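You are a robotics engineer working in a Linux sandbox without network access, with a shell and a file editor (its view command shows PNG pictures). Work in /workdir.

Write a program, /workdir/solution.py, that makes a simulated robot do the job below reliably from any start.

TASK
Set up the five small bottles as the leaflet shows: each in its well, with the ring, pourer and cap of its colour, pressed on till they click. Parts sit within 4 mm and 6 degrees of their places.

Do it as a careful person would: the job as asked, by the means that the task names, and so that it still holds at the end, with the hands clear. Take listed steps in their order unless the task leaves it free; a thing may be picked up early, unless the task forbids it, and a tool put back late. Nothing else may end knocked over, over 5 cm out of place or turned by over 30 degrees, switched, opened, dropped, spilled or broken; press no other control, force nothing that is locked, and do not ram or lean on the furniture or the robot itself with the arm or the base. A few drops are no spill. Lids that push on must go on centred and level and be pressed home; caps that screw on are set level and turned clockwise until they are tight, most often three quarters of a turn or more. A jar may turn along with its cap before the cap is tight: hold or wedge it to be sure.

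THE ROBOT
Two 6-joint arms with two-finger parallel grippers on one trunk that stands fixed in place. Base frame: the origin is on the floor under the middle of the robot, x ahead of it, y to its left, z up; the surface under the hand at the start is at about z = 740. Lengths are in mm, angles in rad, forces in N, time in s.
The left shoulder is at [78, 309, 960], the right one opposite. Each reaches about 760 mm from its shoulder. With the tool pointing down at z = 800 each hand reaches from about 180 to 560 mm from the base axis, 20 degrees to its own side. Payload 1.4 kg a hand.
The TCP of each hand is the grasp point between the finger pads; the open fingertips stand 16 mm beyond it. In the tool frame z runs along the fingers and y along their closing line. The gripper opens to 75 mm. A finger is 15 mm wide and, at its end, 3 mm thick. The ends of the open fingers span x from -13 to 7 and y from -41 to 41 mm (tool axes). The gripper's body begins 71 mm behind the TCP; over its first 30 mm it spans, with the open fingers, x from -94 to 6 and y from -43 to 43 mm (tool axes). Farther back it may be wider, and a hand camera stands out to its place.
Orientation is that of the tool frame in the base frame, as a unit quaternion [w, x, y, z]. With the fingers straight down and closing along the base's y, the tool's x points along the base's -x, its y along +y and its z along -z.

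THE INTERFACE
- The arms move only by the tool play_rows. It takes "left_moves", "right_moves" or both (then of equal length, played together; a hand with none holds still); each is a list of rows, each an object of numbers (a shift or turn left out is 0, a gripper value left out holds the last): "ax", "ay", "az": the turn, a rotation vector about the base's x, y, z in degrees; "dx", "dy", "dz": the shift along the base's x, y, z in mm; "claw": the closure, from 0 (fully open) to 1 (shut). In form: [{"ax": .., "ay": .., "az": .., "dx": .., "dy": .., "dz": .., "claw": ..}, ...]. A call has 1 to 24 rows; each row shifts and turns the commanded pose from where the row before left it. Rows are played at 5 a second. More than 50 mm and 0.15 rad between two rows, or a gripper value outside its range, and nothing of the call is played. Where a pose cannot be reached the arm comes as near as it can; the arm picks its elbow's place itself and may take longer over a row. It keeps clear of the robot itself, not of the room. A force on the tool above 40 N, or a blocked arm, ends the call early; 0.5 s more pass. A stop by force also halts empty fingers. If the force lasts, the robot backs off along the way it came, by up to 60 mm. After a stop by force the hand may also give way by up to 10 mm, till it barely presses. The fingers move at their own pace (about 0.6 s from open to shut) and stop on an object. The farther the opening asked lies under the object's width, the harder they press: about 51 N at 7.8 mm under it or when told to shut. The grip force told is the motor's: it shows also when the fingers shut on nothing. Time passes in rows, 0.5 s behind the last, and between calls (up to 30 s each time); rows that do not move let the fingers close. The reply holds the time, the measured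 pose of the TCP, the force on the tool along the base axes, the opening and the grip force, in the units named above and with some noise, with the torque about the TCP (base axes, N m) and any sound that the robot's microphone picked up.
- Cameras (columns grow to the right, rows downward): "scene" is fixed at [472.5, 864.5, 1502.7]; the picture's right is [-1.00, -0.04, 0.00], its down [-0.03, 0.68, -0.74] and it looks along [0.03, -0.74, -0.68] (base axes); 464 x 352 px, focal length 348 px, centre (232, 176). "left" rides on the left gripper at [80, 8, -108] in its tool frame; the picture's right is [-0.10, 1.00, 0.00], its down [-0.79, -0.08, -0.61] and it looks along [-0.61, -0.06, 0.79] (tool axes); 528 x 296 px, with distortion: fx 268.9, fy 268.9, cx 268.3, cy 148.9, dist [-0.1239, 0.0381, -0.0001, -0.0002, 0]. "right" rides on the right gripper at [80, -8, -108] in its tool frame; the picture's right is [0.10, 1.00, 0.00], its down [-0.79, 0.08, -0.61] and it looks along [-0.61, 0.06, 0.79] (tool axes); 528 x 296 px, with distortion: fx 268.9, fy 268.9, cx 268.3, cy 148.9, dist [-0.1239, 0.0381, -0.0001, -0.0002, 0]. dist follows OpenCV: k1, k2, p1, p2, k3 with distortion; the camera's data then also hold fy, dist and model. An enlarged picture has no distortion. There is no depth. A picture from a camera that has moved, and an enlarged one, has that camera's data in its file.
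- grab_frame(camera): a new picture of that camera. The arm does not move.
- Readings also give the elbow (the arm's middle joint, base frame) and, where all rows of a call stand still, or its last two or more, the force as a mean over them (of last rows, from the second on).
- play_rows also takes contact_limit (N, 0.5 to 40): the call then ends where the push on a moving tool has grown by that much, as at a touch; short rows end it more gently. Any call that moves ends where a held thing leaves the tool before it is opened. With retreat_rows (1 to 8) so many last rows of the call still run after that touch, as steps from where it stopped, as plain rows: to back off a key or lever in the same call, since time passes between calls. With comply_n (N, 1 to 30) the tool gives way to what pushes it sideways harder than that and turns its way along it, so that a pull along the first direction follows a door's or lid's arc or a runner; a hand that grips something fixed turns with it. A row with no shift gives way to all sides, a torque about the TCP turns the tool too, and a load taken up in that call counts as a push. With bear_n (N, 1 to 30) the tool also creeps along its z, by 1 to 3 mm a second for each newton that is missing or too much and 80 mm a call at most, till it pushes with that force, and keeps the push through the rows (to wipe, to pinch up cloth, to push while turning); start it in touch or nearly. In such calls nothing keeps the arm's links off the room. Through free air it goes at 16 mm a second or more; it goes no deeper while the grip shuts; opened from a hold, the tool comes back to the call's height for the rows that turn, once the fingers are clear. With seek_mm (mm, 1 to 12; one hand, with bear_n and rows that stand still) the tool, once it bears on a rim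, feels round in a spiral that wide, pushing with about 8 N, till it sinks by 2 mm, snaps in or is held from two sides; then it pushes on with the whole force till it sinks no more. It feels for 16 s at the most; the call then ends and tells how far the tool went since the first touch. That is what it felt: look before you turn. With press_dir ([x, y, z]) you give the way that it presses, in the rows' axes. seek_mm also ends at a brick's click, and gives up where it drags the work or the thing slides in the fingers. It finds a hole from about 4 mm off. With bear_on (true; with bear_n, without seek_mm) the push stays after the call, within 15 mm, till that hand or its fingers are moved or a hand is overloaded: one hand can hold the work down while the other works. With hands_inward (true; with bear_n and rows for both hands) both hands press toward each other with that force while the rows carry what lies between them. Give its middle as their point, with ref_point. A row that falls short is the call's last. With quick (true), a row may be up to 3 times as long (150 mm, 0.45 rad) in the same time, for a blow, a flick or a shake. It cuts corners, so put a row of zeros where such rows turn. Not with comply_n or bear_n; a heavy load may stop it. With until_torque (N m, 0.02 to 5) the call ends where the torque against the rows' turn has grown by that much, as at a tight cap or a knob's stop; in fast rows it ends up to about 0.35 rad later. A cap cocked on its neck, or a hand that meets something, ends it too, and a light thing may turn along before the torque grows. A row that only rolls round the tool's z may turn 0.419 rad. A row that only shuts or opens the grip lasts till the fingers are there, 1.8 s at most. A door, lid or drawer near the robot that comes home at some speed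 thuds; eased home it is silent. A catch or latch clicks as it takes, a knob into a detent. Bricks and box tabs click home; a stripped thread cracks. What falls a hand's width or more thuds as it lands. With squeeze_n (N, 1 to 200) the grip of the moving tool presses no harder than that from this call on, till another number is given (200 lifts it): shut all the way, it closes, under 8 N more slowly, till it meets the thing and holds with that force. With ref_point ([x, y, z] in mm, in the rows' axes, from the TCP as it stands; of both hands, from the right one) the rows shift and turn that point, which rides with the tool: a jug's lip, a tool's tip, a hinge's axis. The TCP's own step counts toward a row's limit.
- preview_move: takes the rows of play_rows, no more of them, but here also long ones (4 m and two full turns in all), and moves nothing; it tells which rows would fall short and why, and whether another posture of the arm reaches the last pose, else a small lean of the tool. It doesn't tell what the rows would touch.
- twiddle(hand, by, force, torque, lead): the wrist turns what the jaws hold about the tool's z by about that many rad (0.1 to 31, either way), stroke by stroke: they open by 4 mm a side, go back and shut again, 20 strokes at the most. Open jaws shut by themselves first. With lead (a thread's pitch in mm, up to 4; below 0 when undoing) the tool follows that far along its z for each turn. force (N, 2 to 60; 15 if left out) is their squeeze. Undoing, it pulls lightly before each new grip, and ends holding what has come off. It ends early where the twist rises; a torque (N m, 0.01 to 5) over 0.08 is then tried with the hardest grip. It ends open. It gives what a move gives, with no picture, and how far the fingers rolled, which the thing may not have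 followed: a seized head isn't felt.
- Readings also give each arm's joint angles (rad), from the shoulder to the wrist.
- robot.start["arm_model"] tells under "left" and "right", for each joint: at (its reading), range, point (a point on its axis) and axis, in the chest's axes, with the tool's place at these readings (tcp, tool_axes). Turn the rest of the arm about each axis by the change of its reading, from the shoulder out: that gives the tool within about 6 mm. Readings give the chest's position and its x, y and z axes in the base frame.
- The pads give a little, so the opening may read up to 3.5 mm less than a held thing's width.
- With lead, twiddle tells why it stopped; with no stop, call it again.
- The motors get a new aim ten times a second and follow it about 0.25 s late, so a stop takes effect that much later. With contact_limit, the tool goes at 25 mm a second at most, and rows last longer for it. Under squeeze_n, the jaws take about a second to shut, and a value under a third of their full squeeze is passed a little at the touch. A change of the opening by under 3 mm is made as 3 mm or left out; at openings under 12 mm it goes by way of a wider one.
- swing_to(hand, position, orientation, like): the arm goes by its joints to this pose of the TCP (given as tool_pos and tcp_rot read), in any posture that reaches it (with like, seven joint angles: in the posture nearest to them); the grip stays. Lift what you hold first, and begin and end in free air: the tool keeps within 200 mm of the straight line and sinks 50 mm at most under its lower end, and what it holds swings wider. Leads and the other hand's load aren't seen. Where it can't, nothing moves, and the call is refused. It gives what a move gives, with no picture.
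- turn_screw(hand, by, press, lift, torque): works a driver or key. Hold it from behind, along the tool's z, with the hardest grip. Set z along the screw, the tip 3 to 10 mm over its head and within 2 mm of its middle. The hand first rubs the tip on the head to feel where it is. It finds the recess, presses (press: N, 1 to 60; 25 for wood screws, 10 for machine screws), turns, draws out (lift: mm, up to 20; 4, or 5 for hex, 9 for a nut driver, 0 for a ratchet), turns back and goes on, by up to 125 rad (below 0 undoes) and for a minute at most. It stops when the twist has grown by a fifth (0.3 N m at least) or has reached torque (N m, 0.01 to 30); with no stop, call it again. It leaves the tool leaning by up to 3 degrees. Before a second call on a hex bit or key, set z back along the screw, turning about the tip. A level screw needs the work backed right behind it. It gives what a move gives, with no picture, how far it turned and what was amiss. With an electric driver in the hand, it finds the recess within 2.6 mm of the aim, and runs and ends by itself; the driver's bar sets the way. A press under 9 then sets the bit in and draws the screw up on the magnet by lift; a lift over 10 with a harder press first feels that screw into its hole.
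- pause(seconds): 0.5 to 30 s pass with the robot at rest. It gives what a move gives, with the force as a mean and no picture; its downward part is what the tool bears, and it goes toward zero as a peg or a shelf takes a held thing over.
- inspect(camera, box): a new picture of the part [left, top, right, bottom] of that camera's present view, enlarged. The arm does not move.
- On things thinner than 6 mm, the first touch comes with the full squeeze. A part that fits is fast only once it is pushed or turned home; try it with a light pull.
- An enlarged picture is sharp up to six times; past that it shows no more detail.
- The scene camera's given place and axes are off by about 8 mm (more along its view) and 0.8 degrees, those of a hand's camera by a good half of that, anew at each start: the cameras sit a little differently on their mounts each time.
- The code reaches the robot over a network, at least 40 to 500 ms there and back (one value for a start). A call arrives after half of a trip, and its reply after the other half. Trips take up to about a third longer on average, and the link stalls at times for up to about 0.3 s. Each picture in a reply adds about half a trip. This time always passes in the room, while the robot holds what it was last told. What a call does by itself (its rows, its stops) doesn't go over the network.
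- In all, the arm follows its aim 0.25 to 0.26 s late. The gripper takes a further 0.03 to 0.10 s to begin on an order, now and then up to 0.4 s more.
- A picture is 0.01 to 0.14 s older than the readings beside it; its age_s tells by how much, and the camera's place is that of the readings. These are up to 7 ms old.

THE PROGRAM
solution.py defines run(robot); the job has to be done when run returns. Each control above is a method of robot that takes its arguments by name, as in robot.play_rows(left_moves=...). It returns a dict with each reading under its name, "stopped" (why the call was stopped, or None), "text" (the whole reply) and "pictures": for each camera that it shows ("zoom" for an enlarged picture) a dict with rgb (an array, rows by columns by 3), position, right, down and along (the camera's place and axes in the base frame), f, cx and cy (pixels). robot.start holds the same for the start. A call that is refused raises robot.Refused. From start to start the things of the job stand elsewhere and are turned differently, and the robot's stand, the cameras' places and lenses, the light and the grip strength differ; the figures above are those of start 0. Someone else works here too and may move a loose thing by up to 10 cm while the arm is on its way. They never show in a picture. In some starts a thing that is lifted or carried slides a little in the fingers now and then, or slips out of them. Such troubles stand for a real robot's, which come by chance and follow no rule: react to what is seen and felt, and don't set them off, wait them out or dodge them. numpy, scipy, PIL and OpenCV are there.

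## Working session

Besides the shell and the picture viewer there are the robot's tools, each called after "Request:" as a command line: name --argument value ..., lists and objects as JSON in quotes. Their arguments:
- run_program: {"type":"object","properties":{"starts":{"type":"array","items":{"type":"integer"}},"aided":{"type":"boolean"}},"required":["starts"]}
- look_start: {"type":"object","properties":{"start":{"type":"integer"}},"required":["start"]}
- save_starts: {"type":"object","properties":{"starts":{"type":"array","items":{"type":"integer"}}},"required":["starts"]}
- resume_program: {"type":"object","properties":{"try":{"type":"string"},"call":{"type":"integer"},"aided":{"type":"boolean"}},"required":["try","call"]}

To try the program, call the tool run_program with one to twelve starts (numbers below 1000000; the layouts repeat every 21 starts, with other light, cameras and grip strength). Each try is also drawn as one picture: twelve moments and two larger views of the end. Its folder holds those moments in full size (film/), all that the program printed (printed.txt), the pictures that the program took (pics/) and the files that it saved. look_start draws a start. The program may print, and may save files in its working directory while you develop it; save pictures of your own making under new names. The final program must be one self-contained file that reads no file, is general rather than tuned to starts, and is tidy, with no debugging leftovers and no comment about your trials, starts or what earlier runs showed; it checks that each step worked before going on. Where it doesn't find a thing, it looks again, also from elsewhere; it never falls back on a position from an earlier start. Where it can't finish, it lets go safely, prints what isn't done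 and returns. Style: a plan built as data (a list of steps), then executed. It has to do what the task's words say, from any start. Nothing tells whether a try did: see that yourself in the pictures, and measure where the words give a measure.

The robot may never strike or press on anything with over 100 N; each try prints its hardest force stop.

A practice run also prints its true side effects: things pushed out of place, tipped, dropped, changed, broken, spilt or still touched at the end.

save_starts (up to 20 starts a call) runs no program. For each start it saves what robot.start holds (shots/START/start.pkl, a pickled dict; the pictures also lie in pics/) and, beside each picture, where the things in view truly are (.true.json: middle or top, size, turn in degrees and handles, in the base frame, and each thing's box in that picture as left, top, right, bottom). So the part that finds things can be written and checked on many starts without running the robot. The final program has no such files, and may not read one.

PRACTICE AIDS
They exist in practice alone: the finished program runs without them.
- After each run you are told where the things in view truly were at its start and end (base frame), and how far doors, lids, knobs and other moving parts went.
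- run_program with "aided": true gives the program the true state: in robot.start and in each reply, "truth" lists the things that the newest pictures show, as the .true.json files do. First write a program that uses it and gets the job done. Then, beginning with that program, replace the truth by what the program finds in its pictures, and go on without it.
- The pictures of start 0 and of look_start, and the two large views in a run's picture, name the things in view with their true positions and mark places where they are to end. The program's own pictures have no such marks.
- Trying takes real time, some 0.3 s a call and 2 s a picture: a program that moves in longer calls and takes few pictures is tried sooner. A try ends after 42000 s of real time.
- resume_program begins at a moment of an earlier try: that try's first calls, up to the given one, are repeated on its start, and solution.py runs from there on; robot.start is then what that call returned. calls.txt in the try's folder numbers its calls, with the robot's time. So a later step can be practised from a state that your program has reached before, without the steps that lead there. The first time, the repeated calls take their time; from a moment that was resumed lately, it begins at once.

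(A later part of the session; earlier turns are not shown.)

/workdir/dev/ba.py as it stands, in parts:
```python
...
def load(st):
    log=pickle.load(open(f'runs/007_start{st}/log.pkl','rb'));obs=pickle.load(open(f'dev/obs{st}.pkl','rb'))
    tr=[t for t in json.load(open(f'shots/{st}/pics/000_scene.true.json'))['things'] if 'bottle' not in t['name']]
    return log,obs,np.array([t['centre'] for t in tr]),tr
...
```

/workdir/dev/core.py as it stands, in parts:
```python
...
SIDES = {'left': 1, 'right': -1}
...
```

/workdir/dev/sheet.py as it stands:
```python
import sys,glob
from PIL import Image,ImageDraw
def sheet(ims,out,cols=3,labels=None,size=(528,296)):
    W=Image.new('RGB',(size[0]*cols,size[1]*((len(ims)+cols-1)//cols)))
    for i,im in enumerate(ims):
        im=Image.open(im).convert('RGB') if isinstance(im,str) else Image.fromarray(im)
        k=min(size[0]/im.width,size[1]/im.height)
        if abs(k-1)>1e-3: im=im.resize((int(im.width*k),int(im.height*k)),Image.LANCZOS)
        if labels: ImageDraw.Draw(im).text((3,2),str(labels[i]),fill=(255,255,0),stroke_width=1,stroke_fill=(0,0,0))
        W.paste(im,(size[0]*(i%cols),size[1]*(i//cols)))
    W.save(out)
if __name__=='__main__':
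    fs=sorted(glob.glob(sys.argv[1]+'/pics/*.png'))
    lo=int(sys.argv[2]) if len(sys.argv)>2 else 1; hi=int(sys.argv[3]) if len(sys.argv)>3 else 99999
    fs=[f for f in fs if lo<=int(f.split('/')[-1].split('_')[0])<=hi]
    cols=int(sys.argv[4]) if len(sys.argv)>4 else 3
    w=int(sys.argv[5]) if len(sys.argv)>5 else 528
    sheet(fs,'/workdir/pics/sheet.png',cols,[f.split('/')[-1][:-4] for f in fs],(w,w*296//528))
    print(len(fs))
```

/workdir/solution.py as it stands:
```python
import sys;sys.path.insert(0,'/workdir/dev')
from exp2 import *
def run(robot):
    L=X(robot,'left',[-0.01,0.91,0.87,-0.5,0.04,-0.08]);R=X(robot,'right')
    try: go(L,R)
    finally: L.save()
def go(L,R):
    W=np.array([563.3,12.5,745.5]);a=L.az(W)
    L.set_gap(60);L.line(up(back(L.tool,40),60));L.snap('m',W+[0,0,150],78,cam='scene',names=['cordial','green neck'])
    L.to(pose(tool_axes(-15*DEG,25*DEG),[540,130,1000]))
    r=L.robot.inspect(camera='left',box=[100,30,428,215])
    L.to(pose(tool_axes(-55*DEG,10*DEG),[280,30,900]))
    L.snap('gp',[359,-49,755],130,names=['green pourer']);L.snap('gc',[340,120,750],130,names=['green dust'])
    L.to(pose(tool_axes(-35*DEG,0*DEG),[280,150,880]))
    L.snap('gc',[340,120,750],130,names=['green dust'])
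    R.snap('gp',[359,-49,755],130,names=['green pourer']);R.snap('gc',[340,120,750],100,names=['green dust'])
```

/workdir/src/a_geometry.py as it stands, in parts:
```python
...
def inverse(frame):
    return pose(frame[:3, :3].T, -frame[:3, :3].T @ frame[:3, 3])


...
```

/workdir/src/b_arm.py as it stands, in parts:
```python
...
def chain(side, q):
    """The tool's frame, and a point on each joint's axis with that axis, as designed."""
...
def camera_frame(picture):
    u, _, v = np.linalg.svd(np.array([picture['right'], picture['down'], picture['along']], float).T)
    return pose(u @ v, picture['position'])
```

Request:
resume_program --try "runs/016_start0" --call 51 --aided true

```text
start 0: the program crashed; ended at 67 s after 3 calls; force stops 0; side effects: none; picture: runs/017_start0/film.png
truly, at the start (base frame, mm): small vodka bottle middle [493.0, -267.0, 817.0], turned 54.0 degrees; orange neck ring middle [729.0, 266.0, 748.0], turned 53.0 degrees; small schnapps bottle middle [478.0, 210.0, 817.0], turned 88.0 degrees; red neck ring middle [790.0, 394.0, 748.0], turned -34.0 degrees; small puree bottle middle [563.0, -225.0, 817.0], turned 180.0 degrees; purple neck ring middle [382.0, 52.0, 748.0], turned -104.0 degrees; small cordial bottle middle [584.0, 357.0, 817.0], turned 92.0 degrees; green neck ring middle [443.0, 374.0, 748.0], turned -179.0 degrees; small syrup bottle middle [551.0, 459.0, 817.0], turned -14.0 degrees; blue neck ring middle [436.0, 114.0, 748.0], turned -150.0 degrees; orange pourer middle [269.0, -133.0, 752.0], turned 102.0 degrees; orange dust cap middle [728.0, 338.0, 749.0], turned 66.0 degrees; red pourer middle [337.0, -302.0, 753.0], turned 111.0 degrees; red dust cap middle [490.0, 65.0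, 749.0], turned 176.0 degrees; purple pourer middle [499.0, -152.0, 753.0], turned -172.0 degrees; purple dust cap middle [452.0, 491.0, 749.0], turned 74.0 degrees
truly, at the end (base frame, mm): small vodka bottle middle [493.0, -267.0, 817.0], turned 54.0 degrees; orange neck ring middle [729.0, 266.0, 748.0], turned 53.0 degrees; small schnapps bottle middle [478.0, 210.0, 817.0], turned 88.0 degrees; red neck ring middle [790.0, 394.0, 748.0], turned -34.0 degrees; small puree bottle middle [563.0, -225.0, 817.0], turned 180.0 degrees; purple neck ring middle [382.0, 52.0, 748.0], turned -104.0 degrees; small cordial bottle middle [562.0, 13.0, 823.0], turned 56.0 degrees; green neck ring middle [563.0, 13.0, 880.0], turned 141.0 degrees; small syrup bottle middle [551.0, 459.0, 817.0], turned -14.0 degrees; blue neck ring middle [436.0, 114.0, 748.0], turned -150.0 degrees; orange pourer middle [269.0, -133.0, 752.0], turned 102.0 degrees; orange dust cap middle [728.0, 338.0, 749.0], turned 66.0 degrees; red pourer middle [337.0, -302.0, 753.0], turned 111.0 degrees; red dust cap middle [490.0, 65.0, 749.0], turned 176.0 degrees; purple pourer middle [499.0, -152.0, 753.0], turned -172.0 degrees; purple dust cap middle [452.0, 491.0, 749.0], turned 74.0 degrees
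   truth m small cordial bottle [562.0, 13.0, 823.0] tilt 0 [746.0, 900.0]
   truth m green neck ring [563.0, 13.0, 880.0] tilt 0 [872.0, 888.0]
Traceback (most recent call last):
  File "solution.py", line 5, in run
    try: go(L,R)
         ~~^^^^^
  File "solution.py", line 10, in go
    L.to(pose(tool_axes(-15*DEG,25*DEG),[540,130,1000]))
    ~~~~^^^^^^^^^^^^^^^^^^^^^^^^^^^^^^^^^^^^^^^^^^^^^^^^
  File "/workdir/dev/exp2.py", line 15, in to
    q=s.solve(T);assert q is not None,T
                        ^^^^^^^^^^^^^
AssertionError: [[  -0.88    0.26    0.41  540.  ]
 [   0.23    0.97   -0.11  130.  ]
 [  -0.42    0.     -0.91 1000.  ]
 [   0.      0.      0.      1.  ]]
```

```bash
cd /workdir && d=$(ls -d runs/* | tail -1); cut -c1-230 $d/printed.txt; ls $d/pics; python3 dev/sheet.py $d 1 999 3 528
```

```text
   truth m small cordial bottle [562.0, 13.0, 823.0] tilt 0 [746.0, 900.0]
   truth m green neck ring [563.0, 13.0, 880.0] tilt 0 [872.0, 888.0]
Traceback (most recent call last):
  File "solution.py", line 5, in run
    try: go(L,R)
         ~~^^^^^
  File "solution.py", line 10, in go
    L.to(pose(tool_axes(-15*DEG,25*DEG),[540,130,1000]))
    ~~~~^^^^^^^^^^^^^^^^^^^^^^^^^^^^^^^^^^^^^^^^^^^^^^^^
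  File "/workdir/dev/exp2.py", line 15, in to
    q=s.solve(T);assert q is not None,T
                        ^^^^^^^^^^^^^
AssertionError: [[  -0.88    0.26    0.41  540.  ]
 [   0.23    0.97   -0.11  130.  ]
 [  -0.42    0.     -0.91 1000.  ]
 [   0.      0.      0.      1.  ]]
066_zoom.json
066_zoom.png
1
```

View /workdir/pics/sheet.png

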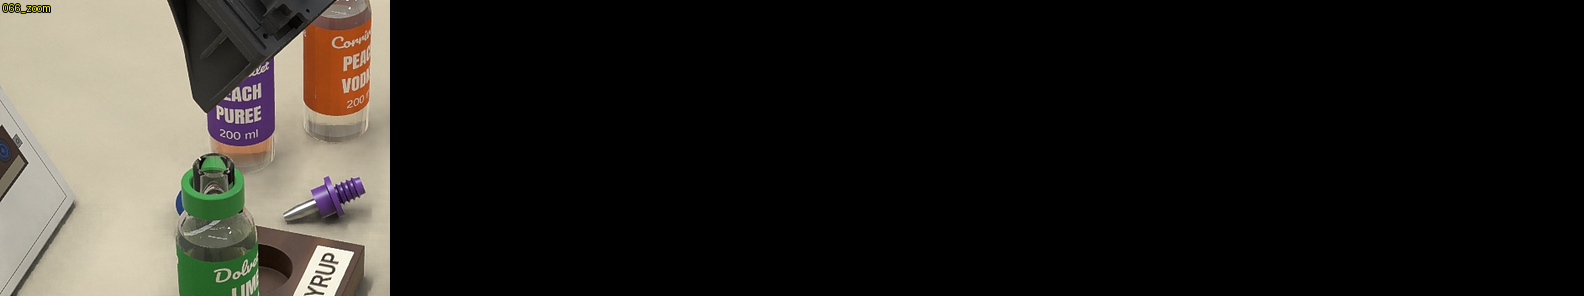

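```bash
cd /workdir && sed -i 's/tool_axes(-15\*DEG,25\*DEG),\[540,130,1000\]/tool_axes(-15*DEG,33*DEG),[520,150,990]/; s/box=\[100,30,428,215\]/box=[130,20,400,172]/' solution.py
```

```text
(no output)
```

Request:
resume_program --try "runs/016_start0" --call 51 --aided true

```text
start 0: the program ran to its end; ended at 74 s after 12 calls; force stops 0; side effects: none; picture: runs/018_start0/film.png
truly, at the start (base frame, mm): small vodka bottle middle [493.0, -267.0, 817.0], turned 54.0 degrees; orange neck ring middle [729.0, 266.0, 748.0], turned 53.0 degrees; small schnapps bottle middle [478.0, 210.0, 817.0], turned 88.0 degrees; red neck ring middle [790.0, 394.0, 748.0], turned -34.0 degrees; small puree bottle middle [563.0, -225.0, 817.0], turned 180.0 degrees; purple neck ring middle [382.0, 52.0, 748.0], turned -104.0 degrees; small cordial bottle middle [584.0, 357.0, 817.0], turned 92.0 degrees; green neck ring middle [443.0, 374.0, 748.0], turned -179.0 degrees; small syrup bottle middle [551.0, 459.0, 817.0], turned -14.0 degrees; blue neck ring middle [436.0, 114.0, 748.0], turned -150.0 degrees; orange pourer middle [269.0, -133.0, 752.0], turned 102.0 degrees; orange dust cap middle [728.0, 338.0, 749.0], turned 66.0 degrees; red pourer middle [337.0, -302.0, 753.0], turned 111.0 degrees; red dust cap middle [490.0, 65.0, 749.0], turned 176.0 degrees; purple pourer middle [499.0, -152.0, 753.0], turned -172.0 degrees; purple dust cap middle [452.0, 491.0, 749.0], turned 74.0 degrees
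truly, at the end (base frame, mm): small vodka bottle middle [493.0, -267.0, 817.0], turned 54.0 degrees; orange neck ring middle [729.0, 266.0, 748.0], turned 53.0 degrees; small schnapps bottle middle [478.0, 210.0, 817.0], turned 88.0 degrees; red neck ring middle [790.0, 394.0, 748.0], turned -34.0 degrees; small puree bottle middle [563.0, -225.0, 817.0], turned 180.0 degrees; purple neck ring middle [382.0, 52.0, 748.0], turned -104.0 degrees; small cordial bottle middle [562.0, 13.0, 823.0], turned 56.0 degrees; green neck ring middle [562.0, 13.0, 880.0], turned 141.0 degrees; small syrup bottle middle [551.0, 459.0, 817.0], turned -14.0 degrees; blue neck ring middle [436.0, 114.0, 748.0], turned -150.0 degrees; orange pourer middle [269.0, -133.0, 752.0], turned 102.0 degrees; orange dust cap middle [728.0, 338.0, 749.0], turned 66.0 degrees; red pourer middle [337.0, -302.0, 753.0], turned 111.0 degrees; red dust cap middle [490.0, 65.0, 749.0], turned 176.0 degrees; purple pourer middle [499.0, -152.0, 753.0], turned -172.0 degrees; purple dust cap middle [452.0, 491.0, 749.0], turned 74.0 degrees
   truth m small cordial bottle [562.0, 13.0, 823.0] tilt 0 [746.0, 900.0]
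   truth m green neck ring [562.0, 13.0, 880.0] tilt 0 [872.0, 888.0]
```

```bash
cd /workdir && d=$(ls -d runs/* | tail -1); cut -c1-230 $d/printed.txt; ls $d/pics; python3 dev/sheet.py $d 67 999 3 528
```

```text
   truth m small cordial bottle [562.0, 13.0, 823.0] tilt 0 [746.0, 900.0]
   truth m green neck ring [562.0, 13.0, 880.0] tilt 0 [872.0, 888.0]
067_zoom.json
067_zoom.png
069_zoom.json
069_zoom.png
071_zoom.json
071_zoom.png
072_zoom.json
072_zoom.png
075_zoom.json
075_zoom.png
076_zoom.json
076_zoom.png
077_zoom.json
077_zoom.png
7
```

View /workdir/pics/sheet.png

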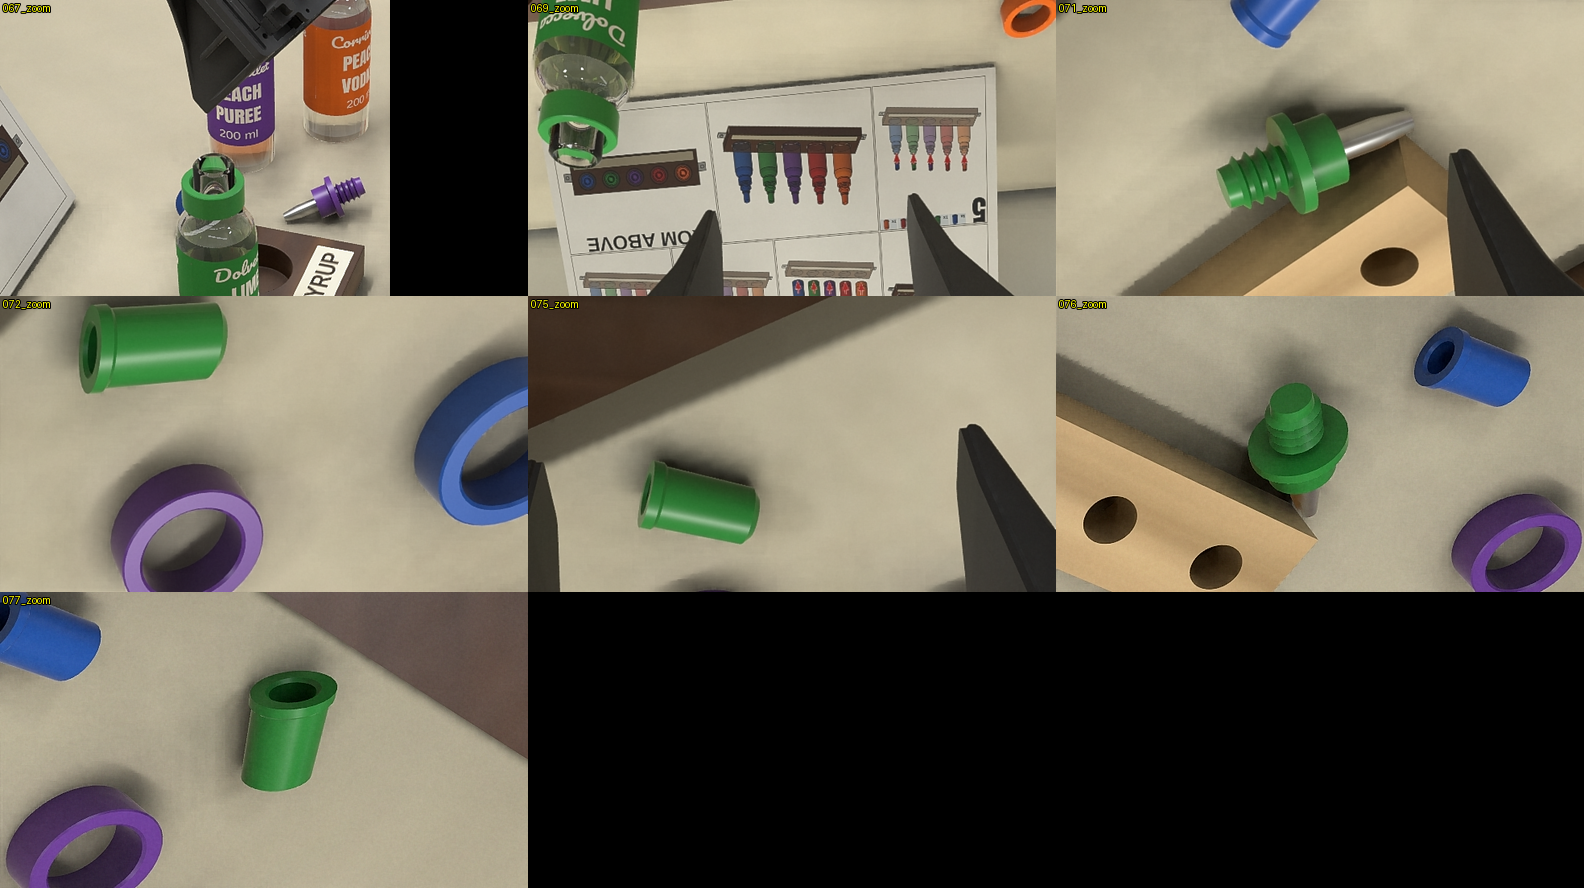

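```bash
cd /workdir && python3 - <<'E'
import sys;sys.path.insert(0,'dev')
from sheet import *
sheet([f'shots/{i}/pics/000_scene.png' for i in range(20)],'pics/sheet.png',5,list(range(20)),(380,288))
sheet([f'shots/{i}/pics/000_right.png' for i in range(20)],'pics/sheet2.png',4,list(range(20)),(460,258))
E
```

```text
(no output)
```

View /workdir/pics/sheet.png

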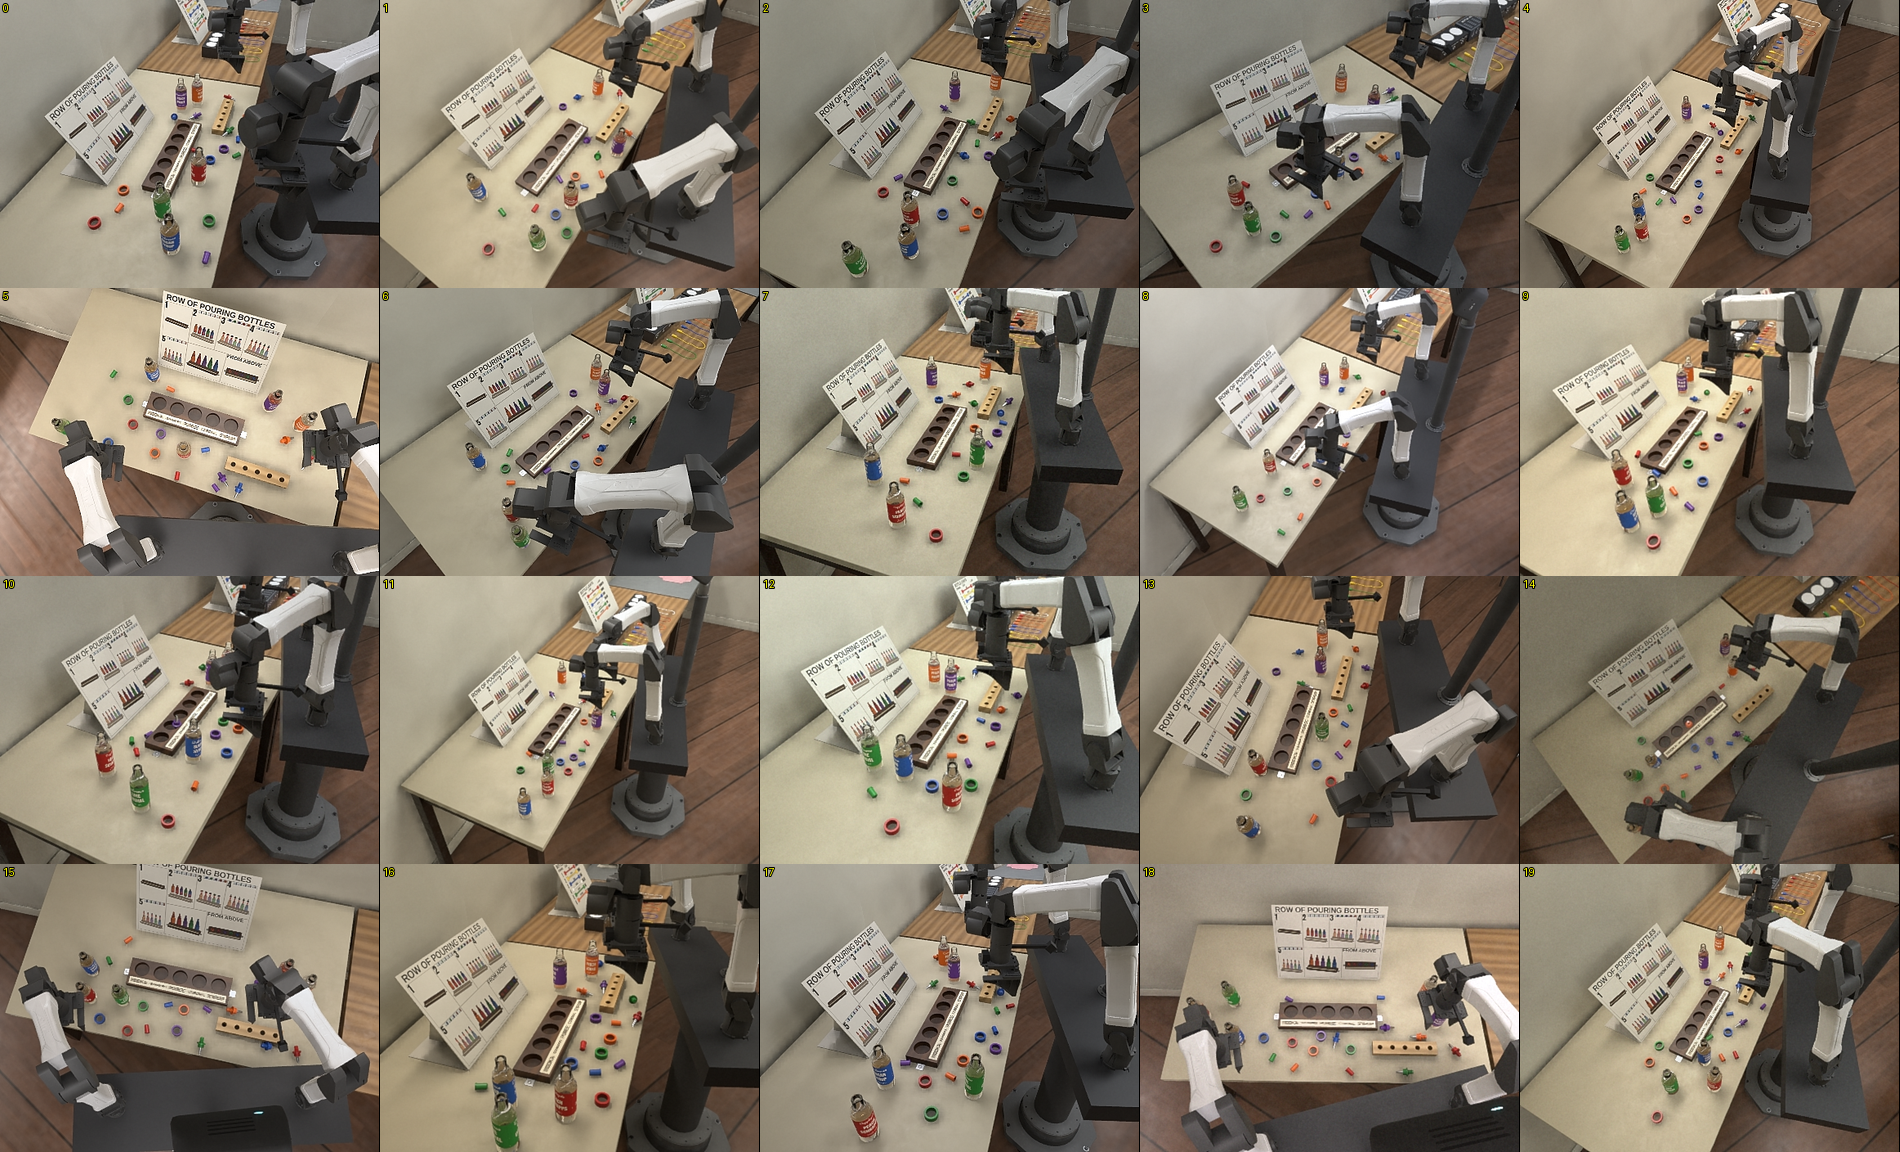

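View /workdir/pics/sheet2.png

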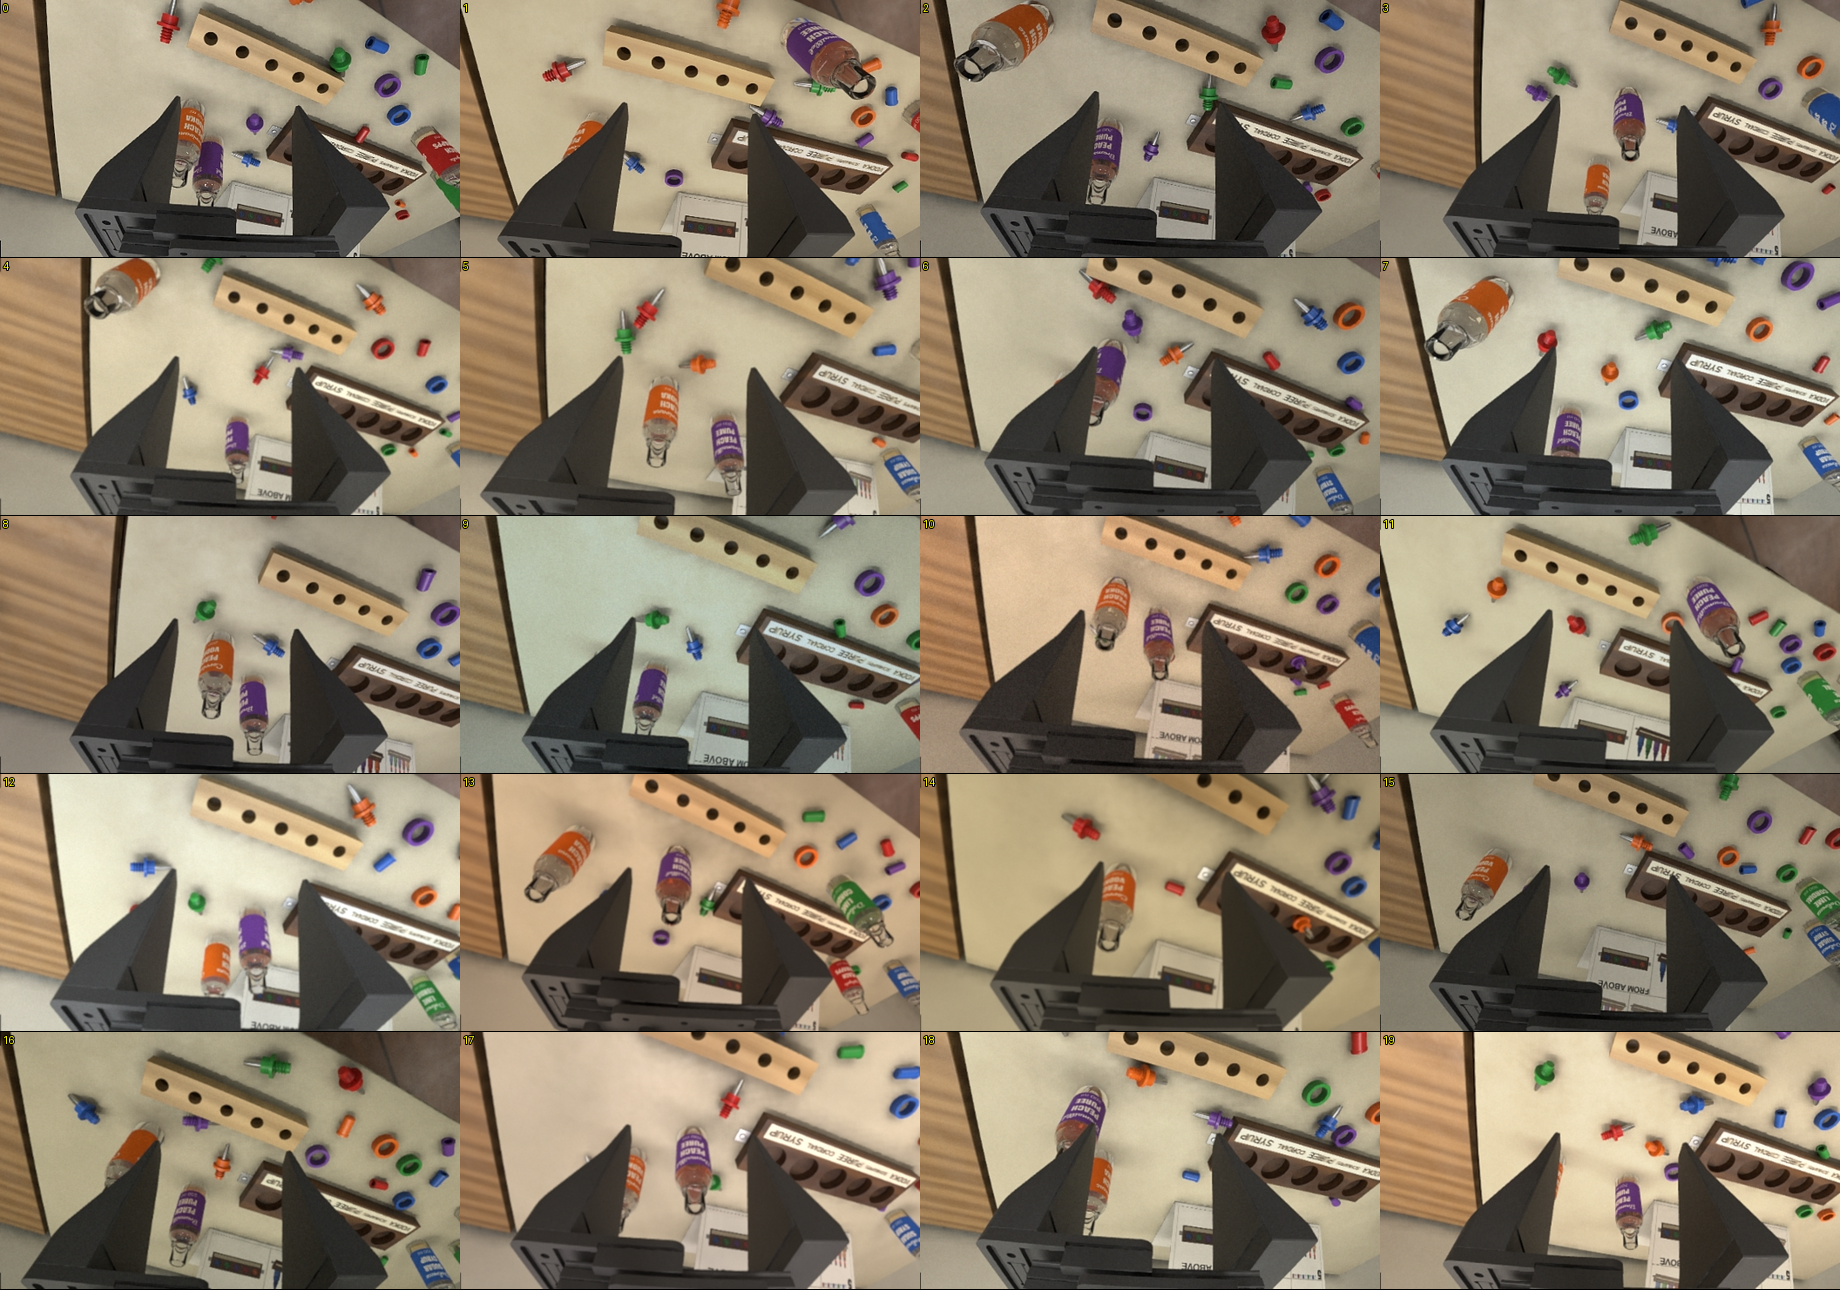

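```bash
cd /workdir && python3 - <<'E'
import sys;sys.path.insert(0,'dev')
from exp2 import *
np.set_printoptions(precision=6)
log=pickle.load(open('runs/018_start0/log.pkl','rb'))
for e in log[1:3]:
    p=e['pic'];print({k:(v.shape if k=='rgb' else v) for k,v in p.items()})
    print(inverse(chain(1,e['q'])[0])@camera_frame(p))
for s in range(20):
    d=pickle.load(open(f'shots/{s}/start.pkl','rb'));out=[]
    for h in SIDES:
        p=d['pictures'][h];im=p['rgb'][:120].reshape(-1,3).astype(float);v=im.max(1);sat=1-im.min(1)/(v+1e-6)
        k=(v>np.percentile(v,60))&(sat<.42);out+=[np.median(im[k],0),p['rgb'].shape,p['f']]
    print(s,*out)
p=d['pictures']['left'];print({k:(v.shape if k=='rgb' else v) for k,v in p.items()})
E
```

```text
{'position': array([238.1, 120. , 993.7]), 'right': array([ 0.8784,  0.4776, -0.018 ]), 'down': array([ 0.3468, -0.6111,  0.7116]), 'along': array([ 0.3288, -0.6313, -0.7024]), 'f': 1067.8, 'cx': 158.5, 'cy': 275.6, 'age_s': 0.118, 'rgb': (296, 528, 3)}
[[  -0.098984   -0.786948   -0.609028   79.72143 ]
 [   0.995088   -0.079217   -0.059371    7.496283]
 [  -0.001524   -0.611913    0.790924 -107.340716]
 [   0.          0.          0.          1.      ]]
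{'position': array([238.2, 120. , 993.6]), 'right': array([ 0.8785,  0.4775, -0.0183]), 'down': array([ 0.3469, -0.611 ,  0.7116]), 'along': array([ 0.3286, -0.6314, -0.7024]), 'f': 949.8, 'cx': -170.2, 'cy': 571.8, 'age_s': 0.138, 'rgb': (296, 528, 3)}
[[  -0.099046   -0.786954   -0.60901    79.678458]
 [   0.995082   -0.079091   -0.059635    7.582251]
 [  -0.001237   -0.611922    0.790917 -107.236972]
 [   0.          0.          0.          1.      ]]
0 [125. 112.  99.] (296, 528, 3) 268.9 [198. 187. 161.] (296, 528, 3) 268.9
1 [141. 118. 100.] (296, 528, 3) 268.9 [199. 185. 152.] (296, 528, 3) 268.9
2 [119.  97.  82.] (296, 528, 3) 268.9 [176. 165. 142.] (296, 528, 3) 268.9
3 [181. 166. 141.] (296, 528, 3) 268.9 [189. 177. 153.] (296, 528, 3) 268.9
4 [195. 168. 136.] (296, 528, 3) 268.9 [214. 197. 167.] (296, 528, 3) 268.9
5 [223.  209.5 177. ] (296, 528, 3) 268.9 [204. 192. 160.] (296, 528, 3) 268.9
6 [137. 127. 106.] (296, 528, 3) 268.9 [194. 184. 158.] (296, 528, 3) 268.9
7 [216. 209. 183.] (296, 528, 3) 268.9 [206. 199. 176.] (296, 528, 3) 268.9
8 [215. 203. 178.] (296, 528, 3) 268.9 [194. 184. 162.] (296, 528, 3) 268.9
9 [235. 217. 179.] (296, 528, 3) 268.9 [186. 195. 174.] (296, 528, 3) 268.9
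10 [156. 146. 127.] (296, 528, 3) 268.9 [222. 192. 156.] (296, 528, 3) 268.9
11 [207. 184. 152.] (296, 528, 3) 268.9 [203. 193. 161.] (296, 528, 3) 268.9
12 [225. 204. 168.] (296, 528, 3) 268.9 [234. 229. 205.] (296, 528, 3) 268.9
13 [194. 184. 154.] (296, 528, 3) 268.9 [209. 180. 144.] (296, 528, 3) 268.9
14 [181. 163. 131.] (296, 528, 3) 268.9 [193. 175. 134.] (296, 528, 3) 268.9
15 [176. 162. 137.] (296, 528, 3) 268.9 [165. 155. 129.] (296, 528, 3) 268.9
16 [235. 202. 156.] (296, 528, 3) 268.9 [176. 165. 134.] (296, 528, 3) 268.9
17 [187. 175. 155.] (296, 528, 3) 268.9 [224. 202. 175.] (296, 528, 3) 268.9
18 [214. 195. 163.] (296, 528, 3) 268.9 [213. 199. 167.] (296, 528, 3) 268.9
19 [191. 174. 141.] (296, 528, 3) 268.9 [236. 219. 182.] (296, 528, 3) 268.9
{'position': array([ 189.2,   59.5, 1093.4]), 'right': array([ 0.102 ,  0.9947, -0.0039]), 'down': array([ 0.7766, -0.0772,  0.6253]), 'along': array([ 0.6217, -0.0669, -0.7804]), 'f': 268.9, 'cx': 268.3, 'cy': 148.9, 'fy': 268.9, 'dist': array([-0.1239,  0.0381, -0.0001, -0.0002,  0.    ]), 'model': 'radial', 'age_s': 0.094, 'rgb': (296, 528, 3)}
```

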